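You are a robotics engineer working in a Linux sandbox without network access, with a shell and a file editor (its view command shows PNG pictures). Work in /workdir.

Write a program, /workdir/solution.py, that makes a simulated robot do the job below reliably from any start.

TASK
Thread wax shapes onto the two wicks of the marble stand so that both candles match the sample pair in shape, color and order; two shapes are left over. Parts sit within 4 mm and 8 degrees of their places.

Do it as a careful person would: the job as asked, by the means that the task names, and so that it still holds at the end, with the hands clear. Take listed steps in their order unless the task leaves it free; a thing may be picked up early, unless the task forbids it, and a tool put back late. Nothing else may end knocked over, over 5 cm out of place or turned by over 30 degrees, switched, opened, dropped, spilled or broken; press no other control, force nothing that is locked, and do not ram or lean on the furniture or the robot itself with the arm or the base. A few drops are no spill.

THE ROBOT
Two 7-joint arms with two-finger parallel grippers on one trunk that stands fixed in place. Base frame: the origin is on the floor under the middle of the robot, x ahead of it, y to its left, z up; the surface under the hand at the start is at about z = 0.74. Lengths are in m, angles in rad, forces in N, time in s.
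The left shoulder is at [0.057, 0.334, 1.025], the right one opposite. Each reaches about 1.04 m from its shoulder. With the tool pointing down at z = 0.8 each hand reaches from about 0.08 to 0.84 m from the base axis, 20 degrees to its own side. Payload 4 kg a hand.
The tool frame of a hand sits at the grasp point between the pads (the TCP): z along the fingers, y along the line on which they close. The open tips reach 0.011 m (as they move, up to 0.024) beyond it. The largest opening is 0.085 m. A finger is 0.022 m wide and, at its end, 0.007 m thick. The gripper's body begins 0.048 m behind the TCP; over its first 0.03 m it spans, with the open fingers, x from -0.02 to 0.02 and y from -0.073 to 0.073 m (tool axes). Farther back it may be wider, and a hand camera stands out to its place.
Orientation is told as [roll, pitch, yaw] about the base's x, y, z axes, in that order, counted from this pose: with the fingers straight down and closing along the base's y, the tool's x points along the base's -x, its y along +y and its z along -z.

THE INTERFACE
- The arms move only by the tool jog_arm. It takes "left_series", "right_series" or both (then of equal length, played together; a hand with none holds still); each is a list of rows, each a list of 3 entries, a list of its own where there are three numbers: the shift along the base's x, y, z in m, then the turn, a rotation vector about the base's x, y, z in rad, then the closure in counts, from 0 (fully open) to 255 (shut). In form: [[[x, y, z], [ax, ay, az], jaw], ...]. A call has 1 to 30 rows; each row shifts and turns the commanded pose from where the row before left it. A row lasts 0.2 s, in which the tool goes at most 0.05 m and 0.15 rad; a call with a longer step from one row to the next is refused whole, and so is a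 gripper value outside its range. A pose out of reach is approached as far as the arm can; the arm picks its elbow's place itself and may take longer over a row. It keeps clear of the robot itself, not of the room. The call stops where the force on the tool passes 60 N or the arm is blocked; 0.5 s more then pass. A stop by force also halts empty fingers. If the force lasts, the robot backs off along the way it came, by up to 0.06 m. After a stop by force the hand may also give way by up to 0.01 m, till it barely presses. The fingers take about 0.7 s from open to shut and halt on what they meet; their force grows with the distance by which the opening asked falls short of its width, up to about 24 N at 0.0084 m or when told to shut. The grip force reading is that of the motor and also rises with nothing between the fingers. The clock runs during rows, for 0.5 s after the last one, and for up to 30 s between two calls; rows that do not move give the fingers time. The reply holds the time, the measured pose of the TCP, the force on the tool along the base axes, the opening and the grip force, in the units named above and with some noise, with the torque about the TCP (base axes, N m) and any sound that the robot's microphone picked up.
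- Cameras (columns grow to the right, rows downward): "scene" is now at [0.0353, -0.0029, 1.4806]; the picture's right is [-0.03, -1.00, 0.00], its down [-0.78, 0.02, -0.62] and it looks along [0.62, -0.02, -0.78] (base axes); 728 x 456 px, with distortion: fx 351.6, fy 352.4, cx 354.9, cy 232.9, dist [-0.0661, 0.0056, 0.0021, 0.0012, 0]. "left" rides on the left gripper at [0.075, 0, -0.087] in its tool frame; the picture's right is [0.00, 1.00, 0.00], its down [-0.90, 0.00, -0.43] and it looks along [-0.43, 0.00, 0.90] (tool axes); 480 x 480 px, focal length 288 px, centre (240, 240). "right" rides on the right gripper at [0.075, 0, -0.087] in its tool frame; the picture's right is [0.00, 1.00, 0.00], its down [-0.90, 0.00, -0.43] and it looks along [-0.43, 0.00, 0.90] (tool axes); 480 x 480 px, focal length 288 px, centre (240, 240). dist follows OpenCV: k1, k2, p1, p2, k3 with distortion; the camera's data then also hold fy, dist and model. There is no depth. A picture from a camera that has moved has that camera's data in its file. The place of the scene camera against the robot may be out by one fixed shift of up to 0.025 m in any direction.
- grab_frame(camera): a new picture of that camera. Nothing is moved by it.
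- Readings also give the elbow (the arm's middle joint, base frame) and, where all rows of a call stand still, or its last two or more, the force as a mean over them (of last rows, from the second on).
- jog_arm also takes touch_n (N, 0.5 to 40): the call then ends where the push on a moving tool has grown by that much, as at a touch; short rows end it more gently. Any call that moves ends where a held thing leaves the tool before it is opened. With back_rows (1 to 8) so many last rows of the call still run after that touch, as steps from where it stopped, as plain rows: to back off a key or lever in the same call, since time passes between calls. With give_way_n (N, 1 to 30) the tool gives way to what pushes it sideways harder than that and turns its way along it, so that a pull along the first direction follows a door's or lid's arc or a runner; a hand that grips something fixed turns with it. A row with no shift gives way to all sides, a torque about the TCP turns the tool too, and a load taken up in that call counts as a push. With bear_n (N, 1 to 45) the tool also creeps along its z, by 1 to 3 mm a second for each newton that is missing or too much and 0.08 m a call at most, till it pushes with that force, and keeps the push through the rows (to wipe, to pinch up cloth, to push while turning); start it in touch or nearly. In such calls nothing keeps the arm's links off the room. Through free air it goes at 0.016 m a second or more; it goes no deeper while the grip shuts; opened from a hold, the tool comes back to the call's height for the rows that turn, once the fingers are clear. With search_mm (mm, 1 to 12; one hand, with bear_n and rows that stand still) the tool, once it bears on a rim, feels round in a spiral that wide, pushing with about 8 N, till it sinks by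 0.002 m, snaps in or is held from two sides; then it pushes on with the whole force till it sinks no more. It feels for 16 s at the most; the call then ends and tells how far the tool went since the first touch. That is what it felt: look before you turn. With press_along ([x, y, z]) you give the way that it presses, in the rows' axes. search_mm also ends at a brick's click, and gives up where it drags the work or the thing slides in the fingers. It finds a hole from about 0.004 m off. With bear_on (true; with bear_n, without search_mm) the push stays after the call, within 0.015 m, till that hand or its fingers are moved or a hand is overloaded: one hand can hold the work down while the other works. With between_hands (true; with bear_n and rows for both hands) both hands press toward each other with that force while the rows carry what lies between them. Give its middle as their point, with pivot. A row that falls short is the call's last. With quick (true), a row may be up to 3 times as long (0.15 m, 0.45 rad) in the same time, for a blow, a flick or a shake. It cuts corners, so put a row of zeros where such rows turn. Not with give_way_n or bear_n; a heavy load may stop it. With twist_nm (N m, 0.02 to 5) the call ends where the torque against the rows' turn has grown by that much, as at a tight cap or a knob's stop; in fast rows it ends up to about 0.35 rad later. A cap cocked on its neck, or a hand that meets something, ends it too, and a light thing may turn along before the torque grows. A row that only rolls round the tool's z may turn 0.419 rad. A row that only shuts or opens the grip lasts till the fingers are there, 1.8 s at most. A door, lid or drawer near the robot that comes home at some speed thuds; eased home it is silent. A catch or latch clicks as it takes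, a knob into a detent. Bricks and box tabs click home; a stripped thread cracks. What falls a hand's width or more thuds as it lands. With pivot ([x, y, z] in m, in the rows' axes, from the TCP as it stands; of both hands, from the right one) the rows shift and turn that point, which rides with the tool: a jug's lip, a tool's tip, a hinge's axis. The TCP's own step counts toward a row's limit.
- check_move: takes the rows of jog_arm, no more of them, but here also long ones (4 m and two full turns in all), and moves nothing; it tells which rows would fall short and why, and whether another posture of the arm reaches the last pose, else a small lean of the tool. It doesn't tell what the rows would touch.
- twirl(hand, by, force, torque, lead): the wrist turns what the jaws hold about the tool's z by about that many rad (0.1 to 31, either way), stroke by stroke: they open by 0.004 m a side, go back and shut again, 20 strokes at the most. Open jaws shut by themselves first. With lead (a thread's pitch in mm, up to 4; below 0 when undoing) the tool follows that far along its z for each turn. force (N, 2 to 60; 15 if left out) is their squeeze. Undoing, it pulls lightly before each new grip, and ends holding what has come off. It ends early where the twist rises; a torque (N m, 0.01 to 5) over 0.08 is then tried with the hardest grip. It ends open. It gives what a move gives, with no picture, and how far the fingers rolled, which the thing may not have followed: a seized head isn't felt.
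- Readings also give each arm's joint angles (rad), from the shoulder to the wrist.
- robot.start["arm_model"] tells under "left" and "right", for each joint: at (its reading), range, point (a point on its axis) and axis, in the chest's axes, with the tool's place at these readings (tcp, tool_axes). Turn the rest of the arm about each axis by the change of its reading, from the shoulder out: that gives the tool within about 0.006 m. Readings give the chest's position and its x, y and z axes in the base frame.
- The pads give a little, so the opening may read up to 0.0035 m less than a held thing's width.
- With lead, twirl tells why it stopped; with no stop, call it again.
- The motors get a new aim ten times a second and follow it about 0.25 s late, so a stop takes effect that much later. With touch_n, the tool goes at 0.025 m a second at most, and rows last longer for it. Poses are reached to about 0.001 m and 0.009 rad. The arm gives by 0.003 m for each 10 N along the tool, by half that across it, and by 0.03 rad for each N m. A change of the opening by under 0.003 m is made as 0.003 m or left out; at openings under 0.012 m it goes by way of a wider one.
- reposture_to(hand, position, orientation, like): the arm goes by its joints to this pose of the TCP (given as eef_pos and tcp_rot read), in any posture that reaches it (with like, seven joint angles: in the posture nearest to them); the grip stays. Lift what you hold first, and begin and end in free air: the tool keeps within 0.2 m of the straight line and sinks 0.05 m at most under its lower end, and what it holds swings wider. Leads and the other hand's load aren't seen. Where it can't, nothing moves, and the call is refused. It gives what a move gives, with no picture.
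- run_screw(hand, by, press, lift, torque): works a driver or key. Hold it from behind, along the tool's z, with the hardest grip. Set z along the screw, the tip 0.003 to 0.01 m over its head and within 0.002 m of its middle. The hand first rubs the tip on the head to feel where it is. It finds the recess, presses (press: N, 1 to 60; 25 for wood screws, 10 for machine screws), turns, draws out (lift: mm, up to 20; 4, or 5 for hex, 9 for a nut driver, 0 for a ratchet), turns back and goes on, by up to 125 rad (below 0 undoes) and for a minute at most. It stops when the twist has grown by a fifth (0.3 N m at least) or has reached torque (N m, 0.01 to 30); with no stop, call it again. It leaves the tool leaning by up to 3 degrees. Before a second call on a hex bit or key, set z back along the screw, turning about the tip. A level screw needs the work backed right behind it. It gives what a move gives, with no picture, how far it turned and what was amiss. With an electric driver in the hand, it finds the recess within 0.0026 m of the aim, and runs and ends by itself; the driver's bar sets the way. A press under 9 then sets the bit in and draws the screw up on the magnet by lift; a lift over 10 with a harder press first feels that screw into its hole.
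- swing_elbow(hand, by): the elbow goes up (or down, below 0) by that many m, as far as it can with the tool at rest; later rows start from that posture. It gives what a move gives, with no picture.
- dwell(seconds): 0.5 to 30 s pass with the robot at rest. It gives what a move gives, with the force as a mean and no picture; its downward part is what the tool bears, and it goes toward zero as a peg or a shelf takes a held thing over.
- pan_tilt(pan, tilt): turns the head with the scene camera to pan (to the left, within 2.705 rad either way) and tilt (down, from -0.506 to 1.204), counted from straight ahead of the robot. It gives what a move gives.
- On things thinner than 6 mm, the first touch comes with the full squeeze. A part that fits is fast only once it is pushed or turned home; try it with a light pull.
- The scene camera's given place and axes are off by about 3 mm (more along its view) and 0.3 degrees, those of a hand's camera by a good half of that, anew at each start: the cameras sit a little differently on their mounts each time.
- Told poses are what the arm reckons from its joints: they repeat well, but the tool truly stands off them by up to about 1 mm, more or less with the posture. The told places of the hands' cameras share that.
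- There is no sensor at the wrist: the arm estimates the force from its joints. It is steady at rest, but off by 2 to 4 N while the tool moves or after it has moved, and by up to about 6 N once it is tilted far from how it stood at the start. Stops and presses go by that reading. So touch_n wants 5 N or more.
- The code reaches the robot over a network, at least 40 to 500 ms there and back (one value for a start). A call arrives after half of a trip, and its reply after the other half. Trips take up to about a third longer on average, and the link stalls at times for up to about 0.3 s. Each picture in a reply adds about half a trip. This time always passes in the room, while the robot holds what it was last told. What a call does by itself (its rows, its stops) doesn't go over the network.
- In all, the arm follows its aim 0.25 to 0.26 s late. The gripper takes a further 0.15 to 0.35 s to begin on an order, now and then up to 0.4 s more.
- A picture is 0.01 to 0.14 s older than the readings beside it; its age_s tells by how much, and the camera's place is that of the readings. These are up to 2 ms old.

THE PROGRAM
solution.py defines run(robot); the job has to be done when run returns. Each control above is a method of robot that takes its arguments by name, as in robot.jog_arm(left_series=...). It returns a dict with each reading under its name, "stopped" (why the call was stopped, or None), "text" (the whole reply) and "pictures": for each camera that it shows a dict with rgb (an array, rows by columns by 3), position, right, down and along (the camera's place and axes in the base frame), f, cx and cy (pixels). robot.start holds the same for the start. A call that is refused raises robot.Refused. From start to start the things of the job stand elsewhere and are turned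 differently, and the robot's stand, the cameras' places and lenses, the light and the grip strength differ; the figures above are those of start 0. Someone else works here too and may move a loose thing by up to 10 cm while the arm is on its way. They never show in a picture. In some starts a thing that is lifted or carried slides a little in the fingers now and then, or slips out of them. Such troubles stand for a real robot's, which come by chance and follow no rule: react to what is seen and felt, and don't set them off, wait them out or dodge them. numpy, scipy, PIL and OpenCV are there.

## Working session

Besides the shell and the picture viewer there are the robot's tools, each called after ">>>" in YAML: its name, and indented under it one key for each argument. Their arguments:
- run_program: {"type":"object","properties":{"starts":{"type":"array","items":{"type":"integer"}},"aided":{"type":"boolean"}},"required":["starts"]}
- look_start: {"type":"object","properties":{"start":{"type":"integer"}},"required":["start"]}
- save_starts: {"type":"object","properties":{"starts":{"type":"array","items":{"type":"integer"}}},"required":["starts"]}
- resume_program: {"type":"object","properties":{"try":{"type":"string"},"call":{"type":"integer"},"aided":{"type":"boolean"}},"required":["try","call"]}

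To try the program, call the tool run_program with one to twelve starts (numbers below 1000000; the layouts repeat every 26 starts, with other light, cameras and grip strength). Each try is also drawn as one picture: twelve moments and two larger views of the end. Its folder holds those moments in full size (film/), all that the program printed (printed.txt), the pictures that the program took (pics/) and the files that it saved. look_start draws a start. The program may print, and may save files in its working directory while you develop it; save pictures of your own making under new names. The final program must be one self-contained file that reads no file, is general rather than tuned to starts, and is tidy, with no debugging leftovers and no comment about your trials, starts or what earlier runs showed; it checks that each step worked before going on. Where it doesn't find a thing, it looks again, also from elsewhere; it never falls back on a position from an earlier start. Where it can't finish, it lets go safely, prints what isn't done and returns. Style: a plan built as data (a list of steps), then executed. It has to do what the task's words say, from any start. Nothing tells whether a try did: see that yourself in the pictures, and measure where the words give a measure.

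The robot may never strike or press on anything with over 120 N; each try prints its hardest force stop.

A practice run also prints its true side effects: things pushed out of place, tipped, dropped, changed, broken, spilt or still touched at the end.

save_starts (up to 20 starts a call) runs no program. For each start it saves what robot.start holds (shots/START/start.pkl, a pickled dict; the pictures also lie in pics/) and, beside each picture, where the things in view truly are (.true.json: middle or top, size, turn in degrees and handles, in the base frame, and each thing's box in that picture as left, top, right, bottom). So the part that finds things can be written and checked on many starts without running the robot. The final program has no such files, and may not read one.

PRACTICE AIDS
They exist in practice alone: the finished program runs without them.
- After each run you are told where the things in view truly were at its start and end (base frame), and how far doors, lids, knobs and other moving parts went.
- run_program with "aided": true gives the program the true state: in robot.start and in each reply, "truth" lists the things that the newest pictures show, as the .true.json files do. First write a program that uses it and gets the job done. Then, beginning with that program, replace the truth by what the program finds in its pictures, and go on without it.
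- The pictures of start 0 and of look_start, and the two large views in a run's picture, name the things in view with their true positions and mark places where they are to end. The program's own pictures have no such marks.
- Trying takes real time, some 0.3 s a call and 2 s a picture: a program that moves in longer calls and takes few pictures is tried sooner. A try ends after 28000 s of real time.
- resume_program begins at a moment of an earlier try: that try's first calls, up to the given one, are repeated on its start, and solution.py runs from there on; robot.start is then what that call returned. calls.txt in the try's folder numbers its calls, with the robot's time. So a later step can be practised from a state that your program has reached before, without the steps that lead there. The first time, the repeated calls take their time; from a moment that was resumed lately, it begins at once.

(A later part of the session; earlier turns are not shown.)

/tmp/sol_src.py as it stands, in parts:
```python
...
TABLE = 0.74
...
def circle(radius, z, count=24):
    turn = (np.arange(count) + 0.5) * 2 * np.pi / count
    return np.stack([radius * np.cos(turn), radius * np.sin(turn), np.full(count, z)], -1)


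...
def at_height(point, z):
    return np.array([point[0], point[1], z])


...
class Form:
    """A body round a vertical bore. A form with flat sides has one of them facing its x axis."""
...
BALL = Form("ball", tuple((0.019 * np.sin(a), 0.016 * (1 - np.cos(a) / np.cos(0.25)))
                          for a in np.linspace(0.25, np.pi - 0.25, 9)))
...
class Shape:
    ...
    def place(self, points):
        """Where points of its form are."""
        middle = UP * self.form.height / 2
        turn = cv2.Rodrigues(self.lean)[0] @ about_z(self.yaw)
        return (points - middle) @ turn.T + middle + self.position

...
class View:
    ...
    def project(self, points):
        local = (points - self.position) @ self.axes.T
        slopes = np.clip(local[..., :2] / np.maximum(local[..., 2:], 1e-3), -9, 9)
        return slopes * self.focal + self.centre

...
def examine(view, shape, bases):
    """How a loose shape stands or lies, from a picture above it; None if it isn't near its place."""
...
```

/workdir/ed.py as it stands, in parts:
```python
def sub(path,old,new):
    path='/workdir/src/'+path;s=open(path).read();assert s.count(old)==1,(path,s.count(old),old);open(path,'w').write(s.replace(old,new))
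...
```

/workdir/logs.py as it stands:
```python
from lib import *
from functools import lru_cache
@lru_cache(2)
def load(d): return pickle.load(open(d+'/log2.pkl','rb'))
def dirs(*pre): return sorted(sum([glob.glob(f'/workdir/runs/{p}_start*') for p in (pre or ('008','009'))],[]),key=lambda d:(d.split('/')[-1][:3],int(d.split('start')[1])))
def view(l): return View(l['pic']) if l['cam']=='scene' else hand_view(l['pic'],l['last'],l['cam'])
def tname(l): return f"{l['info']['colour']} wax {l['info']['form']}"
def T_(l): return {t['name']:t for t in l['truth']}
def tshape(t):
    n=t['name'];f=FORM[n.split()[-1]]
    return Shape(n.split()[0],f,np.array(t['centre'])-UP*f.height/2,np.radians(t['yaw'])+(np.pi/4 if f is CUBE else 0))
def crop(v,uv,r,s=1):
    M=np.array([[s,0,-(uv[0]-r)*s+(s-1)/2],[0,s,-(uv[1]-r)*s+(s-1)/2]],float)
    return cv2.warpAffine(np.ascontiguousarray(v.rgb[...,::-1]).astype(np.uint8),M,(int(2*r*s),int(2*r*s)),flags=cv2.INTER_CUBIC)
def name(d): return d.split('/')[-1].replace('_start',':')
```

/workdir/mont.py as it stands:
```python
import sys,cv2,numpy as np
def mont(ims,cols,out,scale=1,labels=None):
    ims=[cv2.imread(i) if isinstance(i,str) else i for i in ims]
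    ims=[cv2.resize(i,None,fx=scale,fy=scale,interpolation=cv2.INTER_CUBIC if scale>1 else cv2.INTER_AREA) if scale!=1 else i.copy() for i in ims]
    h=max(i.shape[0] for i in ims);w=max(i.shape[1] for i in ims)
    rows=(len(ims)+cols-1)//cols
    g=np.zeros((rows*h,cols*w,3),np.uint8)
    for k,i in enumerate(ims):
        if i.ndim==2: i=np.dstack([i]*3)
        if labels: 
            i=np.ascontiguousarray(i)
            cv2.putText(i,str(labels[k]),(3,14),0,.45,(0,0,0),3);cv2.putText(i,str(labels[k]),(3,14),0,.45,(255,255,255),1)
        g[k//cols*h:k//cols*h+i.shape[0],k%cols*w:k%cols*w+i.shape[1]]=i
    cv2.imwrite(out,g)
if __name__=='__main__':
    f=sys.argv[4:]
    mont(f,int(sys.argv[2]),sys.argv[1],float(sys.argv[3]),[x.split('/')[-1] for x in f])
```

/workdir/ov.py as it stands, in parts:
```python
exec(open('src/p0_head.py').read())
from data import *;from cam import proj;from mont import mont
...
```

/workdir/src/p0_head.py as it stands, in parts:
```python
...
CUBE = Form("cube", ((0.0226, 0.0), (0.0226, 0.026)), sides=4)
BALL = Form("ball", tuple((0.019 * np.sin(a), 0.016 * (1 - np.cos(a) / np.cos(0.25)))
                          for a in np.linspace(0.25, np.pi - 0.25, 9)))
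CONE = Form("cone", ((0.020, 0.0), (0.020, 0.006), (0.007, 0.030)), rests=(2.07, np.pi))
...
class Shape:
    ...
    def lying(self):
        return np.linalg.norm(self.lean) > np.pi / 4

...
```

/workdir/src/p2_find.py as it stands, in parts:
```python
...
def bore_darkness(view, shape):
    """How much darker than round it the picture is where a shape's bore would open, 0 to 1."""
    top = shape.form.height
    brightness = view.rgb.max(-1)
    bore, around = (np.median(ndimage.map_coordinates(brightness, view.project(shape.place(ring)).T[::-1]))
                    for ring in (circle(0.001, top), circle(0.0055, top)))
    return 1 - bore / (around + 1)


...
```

```bash
cd /workdir && ls runs | tail -8; cat runs/026_start104/printed.txt | tail -30; cat t_pics.py trace.py; python - <<'E'
import pickle,numpy as np
for r in ('026_start104','026_start106'):
    log,calls=pickle.load(open(f'runs/{r}/log2.pkl','rb'))
    print(r,len(log))
    for l in log:
        t=[t for t in (l['truth'] or []) if 'ball' in t['name'] and t.get('tilt',0)>20 and t['centre'][2]<0.78]
        if t and l['tag'] in('approach','pick'): print(l['n'],l['tag'],l['cam'],[(x['name'],x['centre'],x['tilt'],{k:v for k,v in x.items() if k not in('name','centre','tilt','box')}) for x in t])
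E
```

```text
022_start101
023_start101
024_start104
024_start105
025_start104
025_start106
026_start104
026_start106
laid orange cube on the short wick [([0.648, 0.34, 0.756], 90)]
orange cube on the short wick: trying again (it has to be put down and taken anew)
laid pink ball on the tall wick [([0.728, -0.066, 0.759], 62)]
pink ball on the tall wick: trying again (it has slid in the fingers)
pink ball on the tall wick: trying again (it has slid in the fingers)
pink ball on the tall wick: trying again (it doesn't go onto the wick)
pink ball on the tall wick: trying again (it doesn't go onto the wick)
pink ball on the tall wick: trying again (it doesn't go onto the wick)
pink ball on the tall wick: trying again (it has slid in the fingers)
pink ball on the tall wick: trying again (it doesn't go onto the wick)
pink ball on the tall wick: trying again (it has slid in the fingers)
pink ball on the tall wick: trying again (it has slid in the fingers)
pink ball on the tall wick: trying again (it has slid in the fingers)
Stopped: 10 attempts came to nothing.
Not done: pink ball on the tall wick, green ball on the short wick, yellow hexagon on the tall wick, white cone on the short wick, purple disc on the tall wick, red cone on the tall wick.
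from samples import *
from mont import mont
d=glob.glob('/workdir/runs/'+sys.argv[1])[0];log,_=load(d);N=[int(x) for x in sys.argv[3:]]
L=[l for l in log if l['n'] in N];mont([np.ascontiguousarray(l['pic']['rgb'][...,::-1]) for l in L],4,'v/a.png',float(sys.argv[2]),[f"{l['n']} {l['stack'][1]}" for l in L])
from samples import *
np.set_printoptions(precision=1)
d=glob.glob('/workdir/runs/'+sys.argv[1])[0];log,calls=load(d);nm=sys.argv[2];prev=None;T={}
for l in log:
    T.update(T_(l));t=T_(l).get(nm)
    if not t: continue
    mine=l['info'] and tname(l)==nm
    cur=(tuple(t['centre']),t['yaw'],t['tilt'])
    if cur!=prev or mine:
        H=Hand.__new__(Hand);H.side=l['cam'];H.note(l['last']);s=tshape(t);st=tbase(T['marble candle stand']) if 'marble candle stand' in T else None
        print(l['n'],l['stack'][1],tname(l) if l['info'] and not mine else '',t['centre'],'yaw',t['yaw'],'tilt',t['tilt'],*(('hand',round(np.degrees(H.pose.heading)),round(np.degrees(H.pose.tilt)),'rel',(s.position+UP*HOLD-H.position)@about_z(H.pose.heading)*1e3,'w%.1f'%(H.opening*1e3),'stand',round(np.degrees(st.yaw)),round(np.degrees(l['info']['stand'][3]),1)) if mine else ()))
    prev=cur
if len(sys.argv)>3:
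    for c in calls:
        if int(sys.argv[3])<=c[0]<=int(sys.argv[4]): print(c[0],c[2][1:4],c[3].split('\n')[0][:60],[x.split(': ')[1] for x in c[3].split('\n') for s in SIDES if c[4] and s+'_series' in c[4] and x.startswith((s+'_eef',s+'_force',s+'_grip_w'))])
026_start104 179
228 approach right [('pink wax ball', [0.728, -0.066, 0.759], 62, {'size': [0.038, 0.038, 0.032], 'yaw': 35.0, 'foot_top_z': [0.731, 0.786]})]
232 pick right [('pink wax ball', [0.728, -0.066, 0.759], 62, {'size': [0.038, 0.038, 0.032], 'yaw': 35.0, 'foot_top_z': [0.731, 0.786]})]
237 pick right [('pink wax ball', [0.728, -0.065, 0.759], 62, {'size': [0.038, 0.038, 0.032], 'yaw': 35.0, 'foot_top_z': [0.731, 0.786]})]
266 approach left [('pink wax ball', [0.557, 0.003, 0.759], 61, {'size': [0.038, 0.038, 0.032], 'yaw': 61.0, 'foot_top_z': [0.729, 0.788]})]
270 pick left [('pink wax ball', [0.557, 0.003, 0.759], 61, {'size': [0.038, 0.038, 0.032], 'yaw': 61.0, 'foot_top_z': [0.729, 0.788]})]
275 pick left [('pink wax ball', [0.557, 0.003, 0.76], 61, {'size': [0.038, 0.038, 0.032], 'yaw': 62.0, 'foot_top_z': [0.73, 0.789]})]
305 approach left [('pink wax ball', [0.63, 0.301, 0.759], 79, {'size': [0.038, 0.038, 0.032], 'yaw': 97.0, 'foot_top_z': [0.733, 0.784]})]
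309 pick left [('pink wax ball', [0.63, 0.301, 0.759], 79, {'size': [0.038, 0.038, 0.032], 'yaw': 97.0, 'foot_top_z': [0.733, 0.784]})]
316 pick left [('pink wax ball', [0.63, 0.3, 0.758], 78, {'size': [0.038, 0.038, 0.032], 'yaw': 96.0, 'foot_top_z': [0.733, 0.784]})]
372 approach left [('pink wax ball', [0.619, 0.298, 0.759], 79, {'size': [0.038, 0.038, 0.032], 'yaw': 3.0, 'foot_top_z': [0.734, 0.784]})]
376 pick left [('pink wax ball', [0.619, 0.298, 0.759], 79, {'size': [0.038, 0.038, 0.032], 'yaw': 3.0, 'foot_top_z': [0.734, 0.784]})]
383 pick left [('pink wax ball', [0.619, 0.298, 0.758], 79, {'size': [0.038, 0.038, 0.032], 'yaw': 2.0, 'foot_top_z': [0.733, 0.783]})]
445 approach left [('pink wax ball', [0.624, 0.296, 0.759], 79, {'size': [0.038, 0.038, 0.032], 'yaw': -16.0, 'foot_top_z': [0.731, 0.786]})]
449 pick left [('pink wax ball', [0.624, 0.296, 0.759], 79, {'size': [0.038, 0.038, 0.032], 'yaw': -16.0, 'foot_top_z': [0.731, 0.786]})]
456 pick left [('pink wax ball', [0.624, 0.296, 0.759], 78, {'size': [0.038, 0.038, 0.032], 'yaw': -16.0, 'foot_top_z': [0.731, 0.786]})]
512 approach left [('pink wax ball', [0.626, 0.294, 0.759], 79, {'size': [0.038, 0.038, 0.032], 'yaw': -28.0, 'foot_top_z': [0.73, 0.787]})]
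516 pick left [('pink wax ball', [0.626, 0.294, 0.759], 79, {'size': [0.038, 0.038, 0.032], 'yaw': -28.0, 'foot_top_z': [0.73, 0.787]})]
520 pick left [('pink wax ball', [0.626, 0.294, 0.758], 79, {'size': [0.038, 0.038, 0.032], 'yaw': -28.0, 'foot_top_z': [0.73, 0.787]})]
550 approach left [('pink wax ball', [0.633, 0.289, 0.759], 79, {'size': [0.038, 0.038, 0.032], 'yaw': -16.0, 'foot_top_z': [0.732, 0.785]})]
554 pick left [('pink wax ball', [0.633, 0.289, 0.759], 79, {'size': [0.038, 0.038, 0.032], 'yaw': -16.0, 'foot_top_z': [0.732, 0.785]})]
559 pick left [('pink wax ball', [0.634, 0.289, 0.759], 79, {'size': [0.038, 0.038, 0.032], 'yaw': -17.0, 'foot_top_z': [0.732, 0.785]})]
610 approach left [('pink wax ball', [0.629, 0.291, 0.759], 101, {'size': [0.038, 0.038, 0.032], 'yaw': -148.0, 'foot_top_z': [0.736, 0.781]})]
614 pick left [('pink wax ball', [0.629, 0.291, 0.759], 101, {'size': [0.038, 0.038, 0.032], 'yaw': -148.0, 'foot_top_z': [0.736, 0.781]})]
618 pick left [('pink wax ball', [0.63, 0.292, 0.759], 101, {'size': [0.038, 0.038, 0.032], 'yaw': -150.0, 'foot_top_z': [0.736, 0.781]})]
647 approach left [('pink wax ball', [0.627, 0.287, 0.759], 101, {'size': [0.038, 0.038, 0.032], 'yaw': 156.0, 'foot_top_z': [0.731, 0.786]})]
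651 pick left [('pink wax ball', [0.627, 0.287, 0.759], 101, {'size': [0.038, 0.038, 0.032], 'yaw': 156.0, 'foot_top_z': [0.731, 0.786]})]
655 pick left [('pink wax ball', [0.628, 0.287, 0.759], 101, {'size': [0.038, 0.038, 0.032], 'yaw': 157.0, 'foot_top_z': [0.731, 0.786]})]
685 approach left [('pink wax ball', [0.63, 0.286, 0.758], 101, {'size': [0.038, 0.038, 0.032], 'yaw': 145.0, 'foot_top_z': [0.729, 0.787]})]
689 pick left [('pink wax ball', [0.63, 0.286, 0.758], 101, {'size': [0.038, 0.038, 0.032], 'yaw': 145.0, 'foot_top_z': [0.729, 0.787]})]
693 pick left [('pink wax ball', [0.63, 0.286, 0.758], 101, {'size': [0.038, 0.038, 0.032], 'yaw': 145.0, 'foot_top_z': [0.729, 0.787]})]
026_start106 155
238 approach right [('pink wax ball', [0.613, -0.339, 0.759], 79, {'size': [0.038, 0.038, 0.032], 'yaw': -87.0, 'foot_top_z': [0.73, 0.788]})]
242 pick right [('pink wax ball', [0.613, -0.339, 0.759], 79, {'size': [0.038, 0.038, 0.032], 'yaw': -87.0, 'foot_top_z': [0.73, 0.788]})]
246 pick right [('pink wax ball', [0.613, -0.341, 0.758], 79, {'size': [0.038, 0.038, 0.032], 'yaw': -86.0, 'foot_top_z': [0.729, 0.787]})]
273 approach right [('pink wax ball', [0.703, -0.077, 0.759], 79, {'size': [0.038, 0.038, 0.032], 'yaw': -65.0, 'foot_top_z': [0.73, 0.788]})]
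277 pick right [('pink wax ball', [0.703, -0.077, 0.759], 79, {'size': [0.038, 0.038, 0.032], 'yaw': -65.0, 'foot_top_z': [0.73, 0.788]})]
281 pick right [('pink wax ball', [0.704, -0.078, 0.758], 78, {'size': [0.038, 0.038, 0.032], 'yaw': -67.0, 'foot_top_z': [0.729, 0.788]})]
308 approach right [('pink wax ball', [0.704, -0.08, 0.759], 79, {'size': [0.038, 0.038, 0.032], 'yaw': -64.0, 'foot_top_z': [0.729, 0.788]})]
312 pick right [('pink wax ball', [0.704, -0.08, 0.759], 79, {'size': [0.038, 0.038, 0.032], 'yaw': -64.0, 'foot_top_z': [0.729, 0.788]})]
319 pick right [('pink wax ball', [0.705, -0.081, 0.759], 78, {'size': [0.038, 0.038, 0.032], 'yaw': -65.0, 'foot_top_z': [0.729, 0.788]})]
346 approach right [('pink wax ball', [0.693, -0.063, 0.759], 79, {'size': [0.038, 0.038, 0.032], 'yaw': -173.0, 'foot_top_z': [0.734, 0.784]})]
350 pick right [('pink wax ball', [0.693, -0.063, 0.759], 79, {'size': [0.038, 0.038, 0.032], 'yaw': -173.0, 'foot_top_z': [0.734, 0.784]})]
357 pick right [('pink wax ball', [0.694, -0.065, 0.758], 79, {'size': [0.038, 0.038, 0.032], 'yaw': -176.0, 'foot_top_z': [0.733, 0.783]})]
387 approach right [('pink wax ball', [0.709, -0.085, 0.758], 79, {'size': [0.038, 0.038, 0.032], 'yaw': -90.0, 'foot_top_z': [0.733, 0.783]})]
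391 pick right [('pink wax ball', [0.709, -0.085, 0.758], 79, {'size': [0.038, 0.038, 0.032], 'yaw': -90.0, 'foot_top_z': [0.733, 0.783]})]
397 pick right [('pink wax ball', [0.71, -0.085, 0.758], 79, {'size': [0.038, 0.038, 0.032], 'yaw': -89.0, 'foot_top_z': [0.733, 0.784]})]
427 approach right [('pink wax ball', [0.703, -0.079, 0.759], 79, {'size': [0.038, 0.038, 0.032], 'yaw': -90.0, 'foot_top_z': [0.734, 0.784]})]
431 pick right [('pink wax ball', [0.703, -0.079, 0.759], 79, {'size': [0.038, 0.038, 0.032], 'yaw': -90.0, 'foot_top_z': [0.734, 0.784]})]
435 pick right [('pink wax ball', [0.703, -0.08, 0.758], 79, {'size': [0.038, 0.038, 0.032], 'yaw': -88.0, 'foot_top_z': [0.733, 0.783]})]
462 approach right [('pink wax ball', [0.707, -0.082, 0.759], 79, {'size': [0.038, 0.038, 0.032], 'yaw': -69.0, 'foot_top_z': [0.731, 0.787]})]
466 pick right [('pink wax ball', [0.707, -0.082, 0.759], 79, {'size': [0.038, 0.038, 0.032], 'yaw': -69.0, 'foot_top_z': [0.731, 0.787]})]
471 pick right [('pink wax ball', [0.708, -0.084, 0.759], 78, {'size': [0.038, 0.038, 0.032], 'yaw': -68.0, 'foot_top_z': [0.73, 0.787]})]
501 approach right [('pink wax ball', [0.703, -0.079, 0.759], 79, {'size': [0.038, 0.038, 0.032], 'yaw': -62.0, 'foot_top_z': [0.73, 0.788]})]
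505 pick right [('pink wax ball', [0.703, -0.079, 0.759], 79, {'size': [0.038, 0.038, 0.032], 'yaw': -62.0, 'foot_top_z': [0.73, 0.788]})]
510 pick right [('pink wax ball', [0.703, -0.081, 0.758], 78, {'size': [0.038, 0.038, 0.032], 'yaw': -63.0, 'foot_top_z': [0.729, 0.787]})]
537 approach right [('pink wax ball', [0.711, -0.082, 0.758], 79, {'size': [0.038, 0.038, 0.032], 'yaw': -56.0, 'foot_top_z': [0.729, 0.787]})]
541 pick right [('pink wax ball', [0.711, -0.082, 0.758], 79, {'size': [0.038, 0.038, 0.032], 'yaw': -56.0, 'foot_top_z': [0.729, 0.787]})]
545 pick right [('pink wax ball', [0.712, -0.083, 0.758], 79, {'size': [0.038, 0.038, 0.032], 'yaw': -56.0, 'foot_top_z': [0.729, 0.787]})]
572 approach right [('pink wax ball', [0.703, -0.077, 0.759], 79, {'size': [0.038, 0.038, 0.032], 'yaw': -55.0, 'foot_top_z': [0.73, 0.788]})]
576 pick right [('pink wax ball', [0.703, -0.077, 0.759], 79, {'size': [0.038, 0.038, 0.032], 'yaw': -55.0, 'foot_top_z': [0.73, 0.788]})]
582 pick right [('pink wax ball', [0.703, -0.078, 0.758], 79, {'size': [0.038, 0.038, 0.032], 'yaw': -55.0, 'foot_top_z': [0.729, 0.787]})]
```

```bash
cd /workdir && python t_pics.py 026_start104 1 228 232 305 309 372 376 610 614; cat samples.py lib.py | head -120
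```

```text
from logs import *
import sys
rng=np.random.default_rng(0)
SEQ=([('blue',HEXAGON,0),('orange',CUBE,np.pi/4),('green',BALL,0),('white',CONE,0)],[('teal',DRUM,0),('white',DISC,0),('pink',BALL,0),('yellow',HEXAGON,0),('purple',DISC,0),('red',CONE,0)])
def tbase(t): return Base(SLAB if 'marble' in t['name'] else BLOCK,at_height(t['centre'],TABLE),wrap(np.radians(t['yaw'])+np.pi),([],[]) if 'marble' in t['name'] else SEQ)
def label_image(v,T,scene=False):
    lab=np.full(v.size,'',dtype='U8')
    G=np.stack(np.meshgrid(np.arange(.5,.79,.01),np.arange(-.39,.40,.01),[TABLE]),-1).reshape(-1,3)
    G=G[(G-v.position)@v.axes[2]>0.05]
    if len(G)>3: lab[v.mask(G)]='wood'
    items=[]
    for n,t in T.items():
        if 'wax' in n:
            if 8<t['tilt']<172: items.append(('',placed(box_points((.06,.06,.06)),np.array(t['centre'])-UP*.03)))
            else: items.append((n.split()[0],tshape(t).body))
        elif 'marble' in n:
            b=tbase(t);items.append(('white',b.body))
        elif 'sample' in n:
            b=tbase(t);items.append(('brown',b.body));items+=[(s.colour,s.body) for w in(0,1) for s in b.shapes(w)]
    for c,b in sorted(items,key=lambda i:i[1][:,2].max() if len(i[1])>8 or i[0] in('orange','') else 0):
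        if ((b-v.position)@v.axes[2]).min()<0.02: continue
        k=2 if scene else int(np.clip(v.focal/np.linalg.norm(b.mean(0)-v.position)*0.003,2,7))
        m=v.mask(b); lab[v.mask(b,grow=k)]=''
        lab[cv2.erode(m.astype(np.uint8),disc_kernel(k-scene))>0]=c
        if c not in('','brown') and len(b)>8 or c=='orange':
            top=b.mean(0);top[2]=b[:,2].max();lab[v.mask(placed(box_points((.009,.009,.0001)),top),grow=1-scene)]=''
    fingers=cv2.erode(v.covered.astype(np.uint8),disc_kernel(30))>0
    lab[v.covered]=''; lab[fingers&(v.rgb.max(-1)<70)]='dark'
    lab[(lab=='brown')&(v.shades[...,0]<-0.03)]=''
    return lab
def scene_fix(v,T):
    ev=[(v.evidence(n.split()[0]),tshape(t).body) for n,t in T.items() if 'wax' in n and t['centre'][2]<.76]
    p0=v.position.copy()
    def score(d):
        v.position=p0+d;return sum(v.window(e,b).mean() for e,b in ev)
    G=[np.array([x,y,0]) for x in np.arange(-.024,.025,.008) for y in np.arange(-.024,.025,.008)]
    d,s=climb(score,max(G,key=score),(.004,.004,.008),3);v.position=p0+d;return d,s/len(ev)
def collect(v,T,scene,out,group,key):
    lab=label_image(v,T,scene)
    for c in set(lab.ravel())-{''}:
        x=v.shades[lab==c]
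        k=min(len(x),800 if c=='wood' else 150)
        out.append((group,str(c),x[rng.choice(len(x),k,replace=False)],key))
if __name__=='__main__':
    out=[]
    for d in dirs(*sys.argv[2:]):
        log,calls=load(d);T={}
        first={}
        for l in log[:6][::-1]: first.update(T_(l))
        for i,l in enumerate(log):
            T.update(T_(l))
            if l['cam']=='scene':
                if i==0:
                    v=view(l);print(name(d),scene_fix(v,{**first,**T}));collect(v,{**first,**T},True,out,'scene',(name(d),i))
            elif l['tag'] in('sample','stand','hover','close','verify') or l['tag']=='wick' and i%2:
                collect(view(l),{**first,**T},False,out,l['tag'],(name(d),i))
    pickle.dump(out,open(sys.argv[1],'wb'))
import os,glob
def load_src(*names):
    src=''.join(open(f).read() for f in sorted(glob.glob('/workdir/src/p*.py')) if not names or any(n in f for n in names))
    import types,sys
    m=types.ModuleType('sol'); sys.modules['sol']=m
    open('/tmp/sol_src.py','w').write(src)
    exec(compile(src,'/tmp/sol_src.py','exec'),m.__dict__)
    return m
S=load_src()
globals().update({k:v for k,v in S.__dict__.items() if not k.startswith('__')})
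import pickle
np.set_printoptions(precision=4,suppress=True,linewidth=200)
def hand_view(pic,last,side,opening=None):
    p=np.array(last[side+'_eef_pos']);R=Rotation.from_euler('xyz',last[side+'_tcp_rot']).as_matrix()@FINGERS_DOWN
    H=Hand.__new__(Hand);H.side=side;H.note(last)
    return View(pic,hand_covers(H.pose,last[side+'_grip_width']))
FORM={f.name:f for _,f in KIT}
def true_body(t):
    n=t['name']
    c=np.array(t['centre']);yaw=np.radians(t['yaw'])
    if 'wax' in n:
        f=FORM[n.split()[-1]]
        return placed(f.points,c-UP*f.height/2,yaw+(np.pi/4 if f is CUBE else 0))
    if 'marble' in n: return placed(box_points(SLAB),at_height(c,TABLE),yaw)
    if 'sample' in n: return placed(box_points(BLOCK),at_height(c,TABLE),yaw)
COLOURS=tuple(PALETTE)
```

View /workdir/v/a.png

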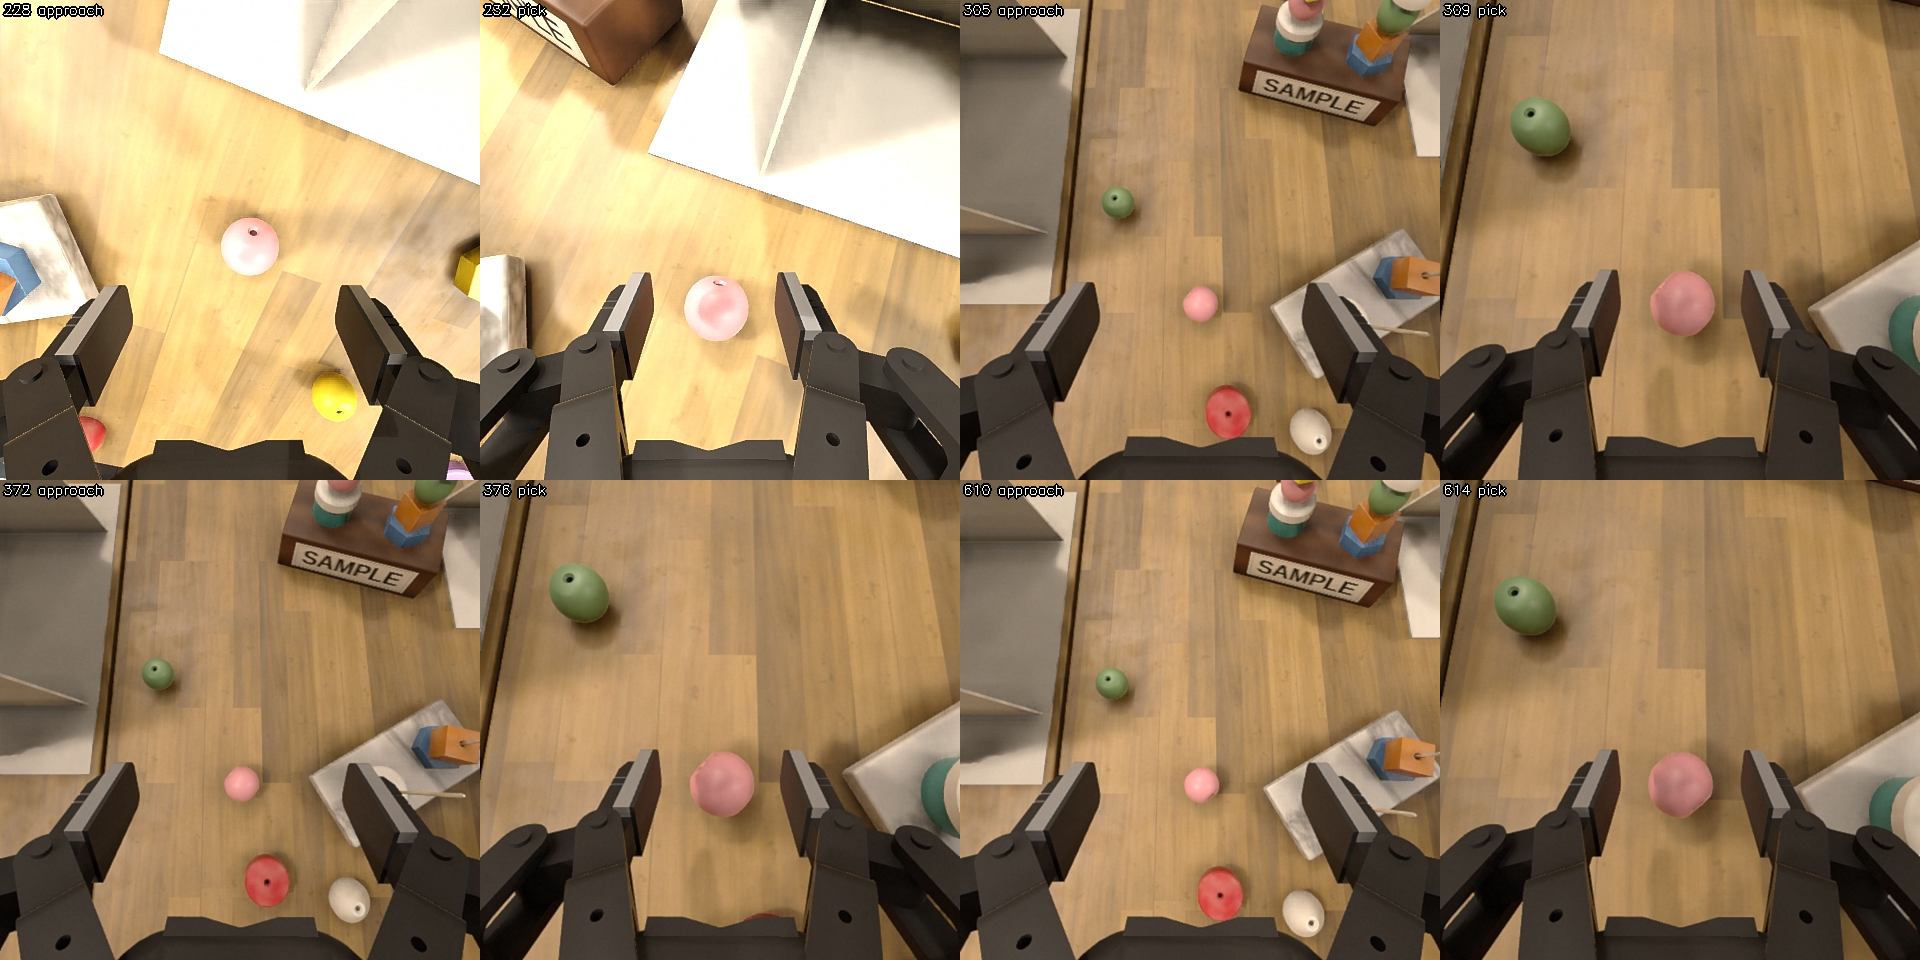

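```bash
cd /workdir && cat logs.py mont.py | head -60; cat > t_ball0.py <<'E'
from samples import *
from mont import mont
ims=[];tx=[]
for r,N in (('026_start104',(232,270,309,376,449,614)),('026_start106',(242,277,350,391,431,466))):
    log,_=load('runs/'+r)
    for l in log:
        if l['n'] in N:
            v=view(l);t=T_(l)['pink wax ball'];c=v.project(np.array(t['centre'])).astype(int)
            im=np.ascontiguousarray(l['pic']['rgb'][c[1]-48:c[1]+48,c[0]-48:c[0]+48,::-1])
            ims.append(cv2.resize(im,None,fx=4,fy=4,interpolation=cv2.INTER_CUBIC));tx.append(f"{l['n']} {t['tilt']}")
mont(ims,4,'v/a.png',1,tx)
E
python t_ball0.py
```

```text
from lib import *
from functools import lru_cache
@lru_cache(2)
def load(d): return pickle.load(open(d+'/log2.pkl','rb'))
def dirs(*pre): return sorted(sum([glob.glob(f'/workdir/runs/{p}_start*') for p in (pre or ('008','009'))],[]),key=lambda d:(d.split('/')[-1][:3],int(d.split('start')[1])))
def view(l): return View(l['pic']) if l['cam']=='scene' else hand_view(l['pic'],l['last'],l['cam'])
def tname(l): return f"{l['info']['colour']} wax {l['info']['form']}"
def T_(l): return {t['name']:t for t in l['truth']}
def tshape(t):
    n=t['name'];f=FORM[n.split()[-1]]
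    return Shape(n.split()[0],f,np.array(t['centre'])-UP*f.height/2,np.radians(t['yaw'])+(np.pi/4 if f is CUBE else 0))
def crop(v,uv,r,s=1):
    M=np.array([[s,0,-(uv[0]-r)*s+(s-1)/2],[0,s,-(uv[1]-r)*s+(s-1)/2]],float)
    return cv2.warpAffine(np.ascontiguousarray(v.rgb[...,::-1]).astype(np.uint8),M,(int(2*r*s),int(2*r*s)),flags=cv2.INTER_CUBIC)
def name(d): return d.split('/')[-1].replace('_start',':')
import sys,cv2,numpy as np
def mont(ims,cols,out,scale=1,labels=None):
    ims=[cv2.imread(i) if isinstance(i,str) else i for i in ims]
    ims=[cv2.resize(i,None,fx=scale,fy=scale,interpolation=cv2.INTER_CUBIC if scale>1 else cv2.INTER_AREA) if scale!=1 else i.copy() for i in ims]
    h=max(i.shape[0] for i in ims);w=max(i.shape[1] for i in ims)
    rows=(len(ims)+cols-1)//cols
    g=np.zeros((rows*h,cols*w,3),np.uint8)
    for k,i in enumerate(ims):
        if i.ndim==2: i=np.dstack([i]*3)
        if labels: 
            i=np.ascontiguousarray(i)
            cv2.putText(i,str(labels[k]),(3,14),0,.45,(0,0,0),3);cv2.putText(i,str(labels[k]),(3,14),0,.45,(255,255,255),1)
        g[k//cols*h:k//cols*h+i.shape[0],k%cols*w:k%cols*w+i.shape[1]]=i
    cv2.imwrite(out,g)
if __name__=='__main__':
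    f=sys.argv[4:]
    mont(f,int(sys.argv[2]),sys.argv[1],float(sys.argv[3]),[x.split('/')[-1] for x in f])
```

View /workdir/v/a.png

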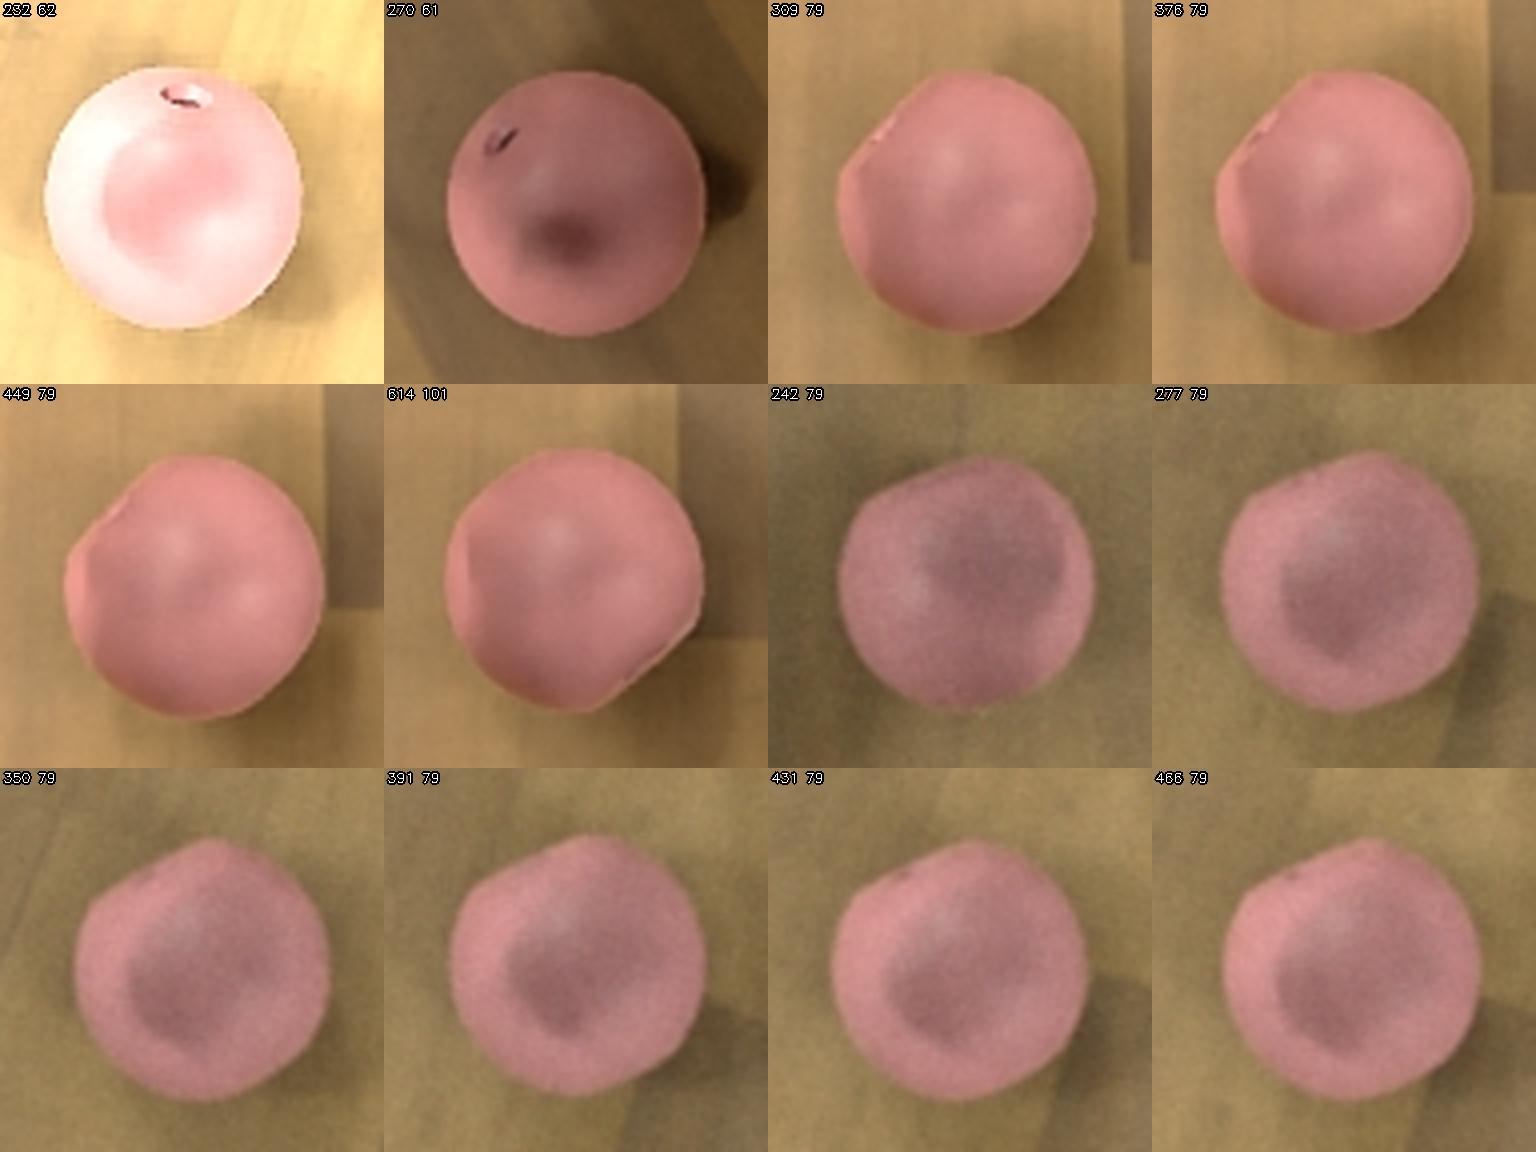

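```bash
cd /workdir && cp -r src src_bak_027 && python - <<'E'
from ed import *
sub('p0','''BALL = Form("ball", tuple((0.019 * np.sin(a), 0.016 * (1 - np.cos(a) / np.cos(0.25)))
                          for a in np.linspace(0.25, np.pi - 0.25, 9)))''','''BALL = Form("ball", tuple((0.019 * np.cos(a), 0.016 + 0.019 * np.sin(a)) for a in np.linspace(-1, 1, 9)),
            rests=(0.77, 1.08, 1.38))''')
sub('p0',"> np.pi / 4","> 0.5")
E
cat ed.py; cat > t_ball.py <<'E'
from samples import *
from mont import mont
import time
ims=[];tx=[]
tag=sys.argv[1]
for r in ('026_start104','026_start106'):
    log,_=load('runs/'+r);prev=None
    for l in log:
        t=T_(l).get('pink wax ball')
        if t and t['tilt']>20 and t['centre'][2]<.77 and l['tag']==tag and l['last'][l['cam']+'_grip_width']>.045:
            v=view(l);c=v.project(np.array(t['centre']));t0=time.time()
            s=examine(v,Shape('pink',BALL,at_height(t['centre'],TABLE)+(.002,-.001,0)),[])
            R=48 if tag=='pick' else 32;k=150//R
            im=crop(v,c,R,k)
            if s:
                for ring in (circle(.0038,.032),circle(.0102,.032)):
                    cv2.polylines(im,[np.round(((v.project(s.place(ring))-c+R)*k+(k-1)/2)*8).astype(np.int32)],True,(0,255,0),1,shift=3)
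            ims.append(im);tx.append(f"{l['n']} {t['tilt']} -> {s and round(np.degrees(np.linalg.norm(s.lean)))} {time.time()-t0:.1f}s")
mont(ims,6,'v/a.png',1,tx)
E
OMP_NUM_THREADS=1 python t_ball.py pick
```

```text
def sub(path,old,new):
    path='/workdir/src/'+path;s=open(path).read();assert s.count(old)==1,(path,s.count(old),old);open(path,'w').write(s.replace(old,new))
def between(path,a,b,new):
    path='/workdir/src/'+path;s=open(path).read();i=s.index(a);j=s.index(b,i) if b else len(s);open(path,'w').write(s[:i]+new+s[j:])Traceback (most recent call last):
  File "<stdin>", line 2, in <module>
  File "/workdir/ed.py", line 2, in sub
    path='/workdir/src/'+path;s=open(path).read();assert s.count(old)==1,(path,s.count(old),old);open(path,'w').write(s.replace(old,new))
                                ~~~~^^^^^^
FileNotFoundError: [Errno 2] No such file or directory: '/workdir/src/p0'
```

View /workdir/v/a.png

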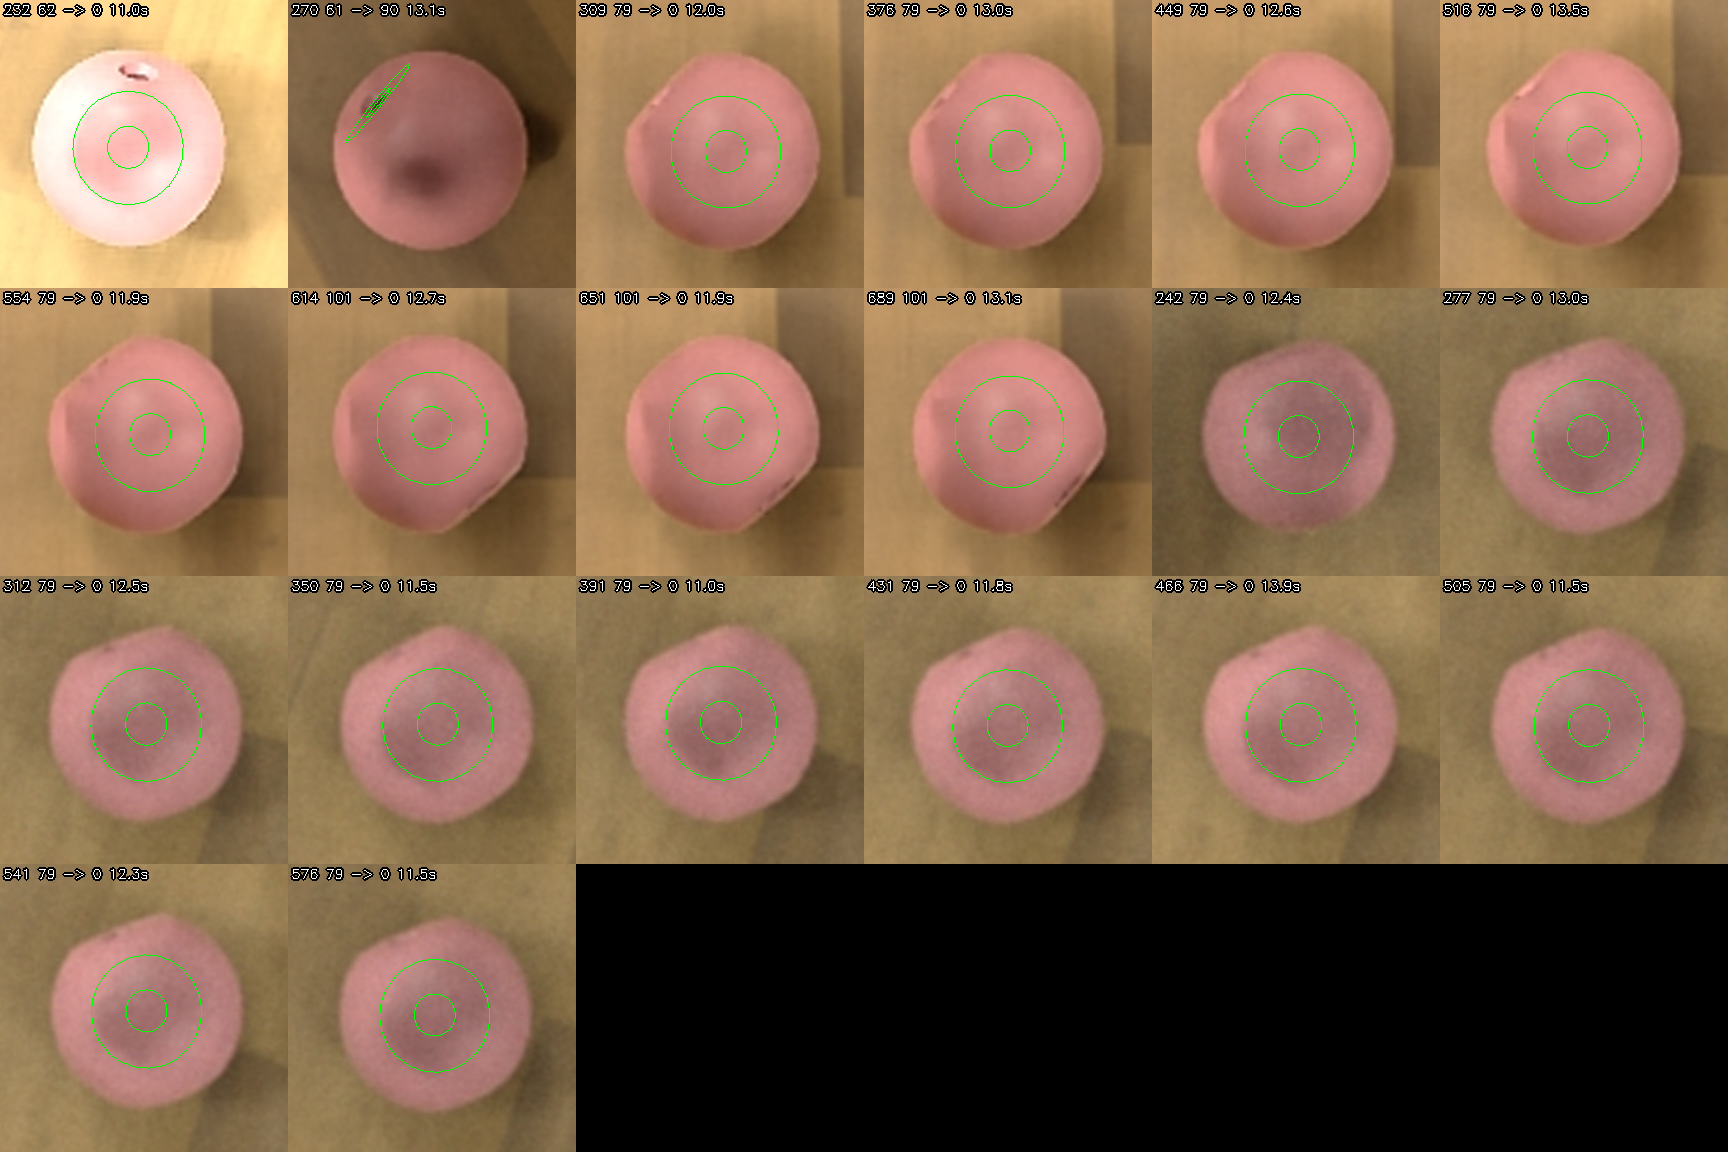

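```bash
cd /workdir && python - <<'E'
from ed import *
sub('p0_head.py','''BALL = Form("ball", tuple((0.019 * np.sin(a), 0.016 * (1 - np.cos(a) / np.cos(0.25)))
                          for a in np.linspace(0.25, np.pi - 0.25, 9)))''','''BALL = Form("ball", tuple((0.019 * np.cos(a), 0.019 * (np.sin(a) + np.sin(1))) for a in np.linspace(-1, 1, 9)),
            rests=(0.77, 1.08, 1.38))''')
sub('p0_head.py',"> np.pi / 4","> 0.5")
sub('p2_find.py','''    top = shape.form.height
    brightness = view.rgb.max(-1)
    bore, around = (np.median(ndimage.map_coordinates(brightness, view.project(shape.place(ring)).T[::-1]))
                    for ring in (circle(0.001, top), circle(0.0055, top)))
''','''    rings = np.array([shape.place(circle(radius, shape.form.height)) for radius in (0.001, 0.0055)])
    colours = cv2.remap(view.rgb, view.project(rings).astype(np.float32), None, cv2.INTER_CUBIC)
    bore, around = np.median(colours.max(-1), axis=1)
''')
E
OMP_NUM_THREADS=1 python t_ball.py pick
```

```text
(no output)
```

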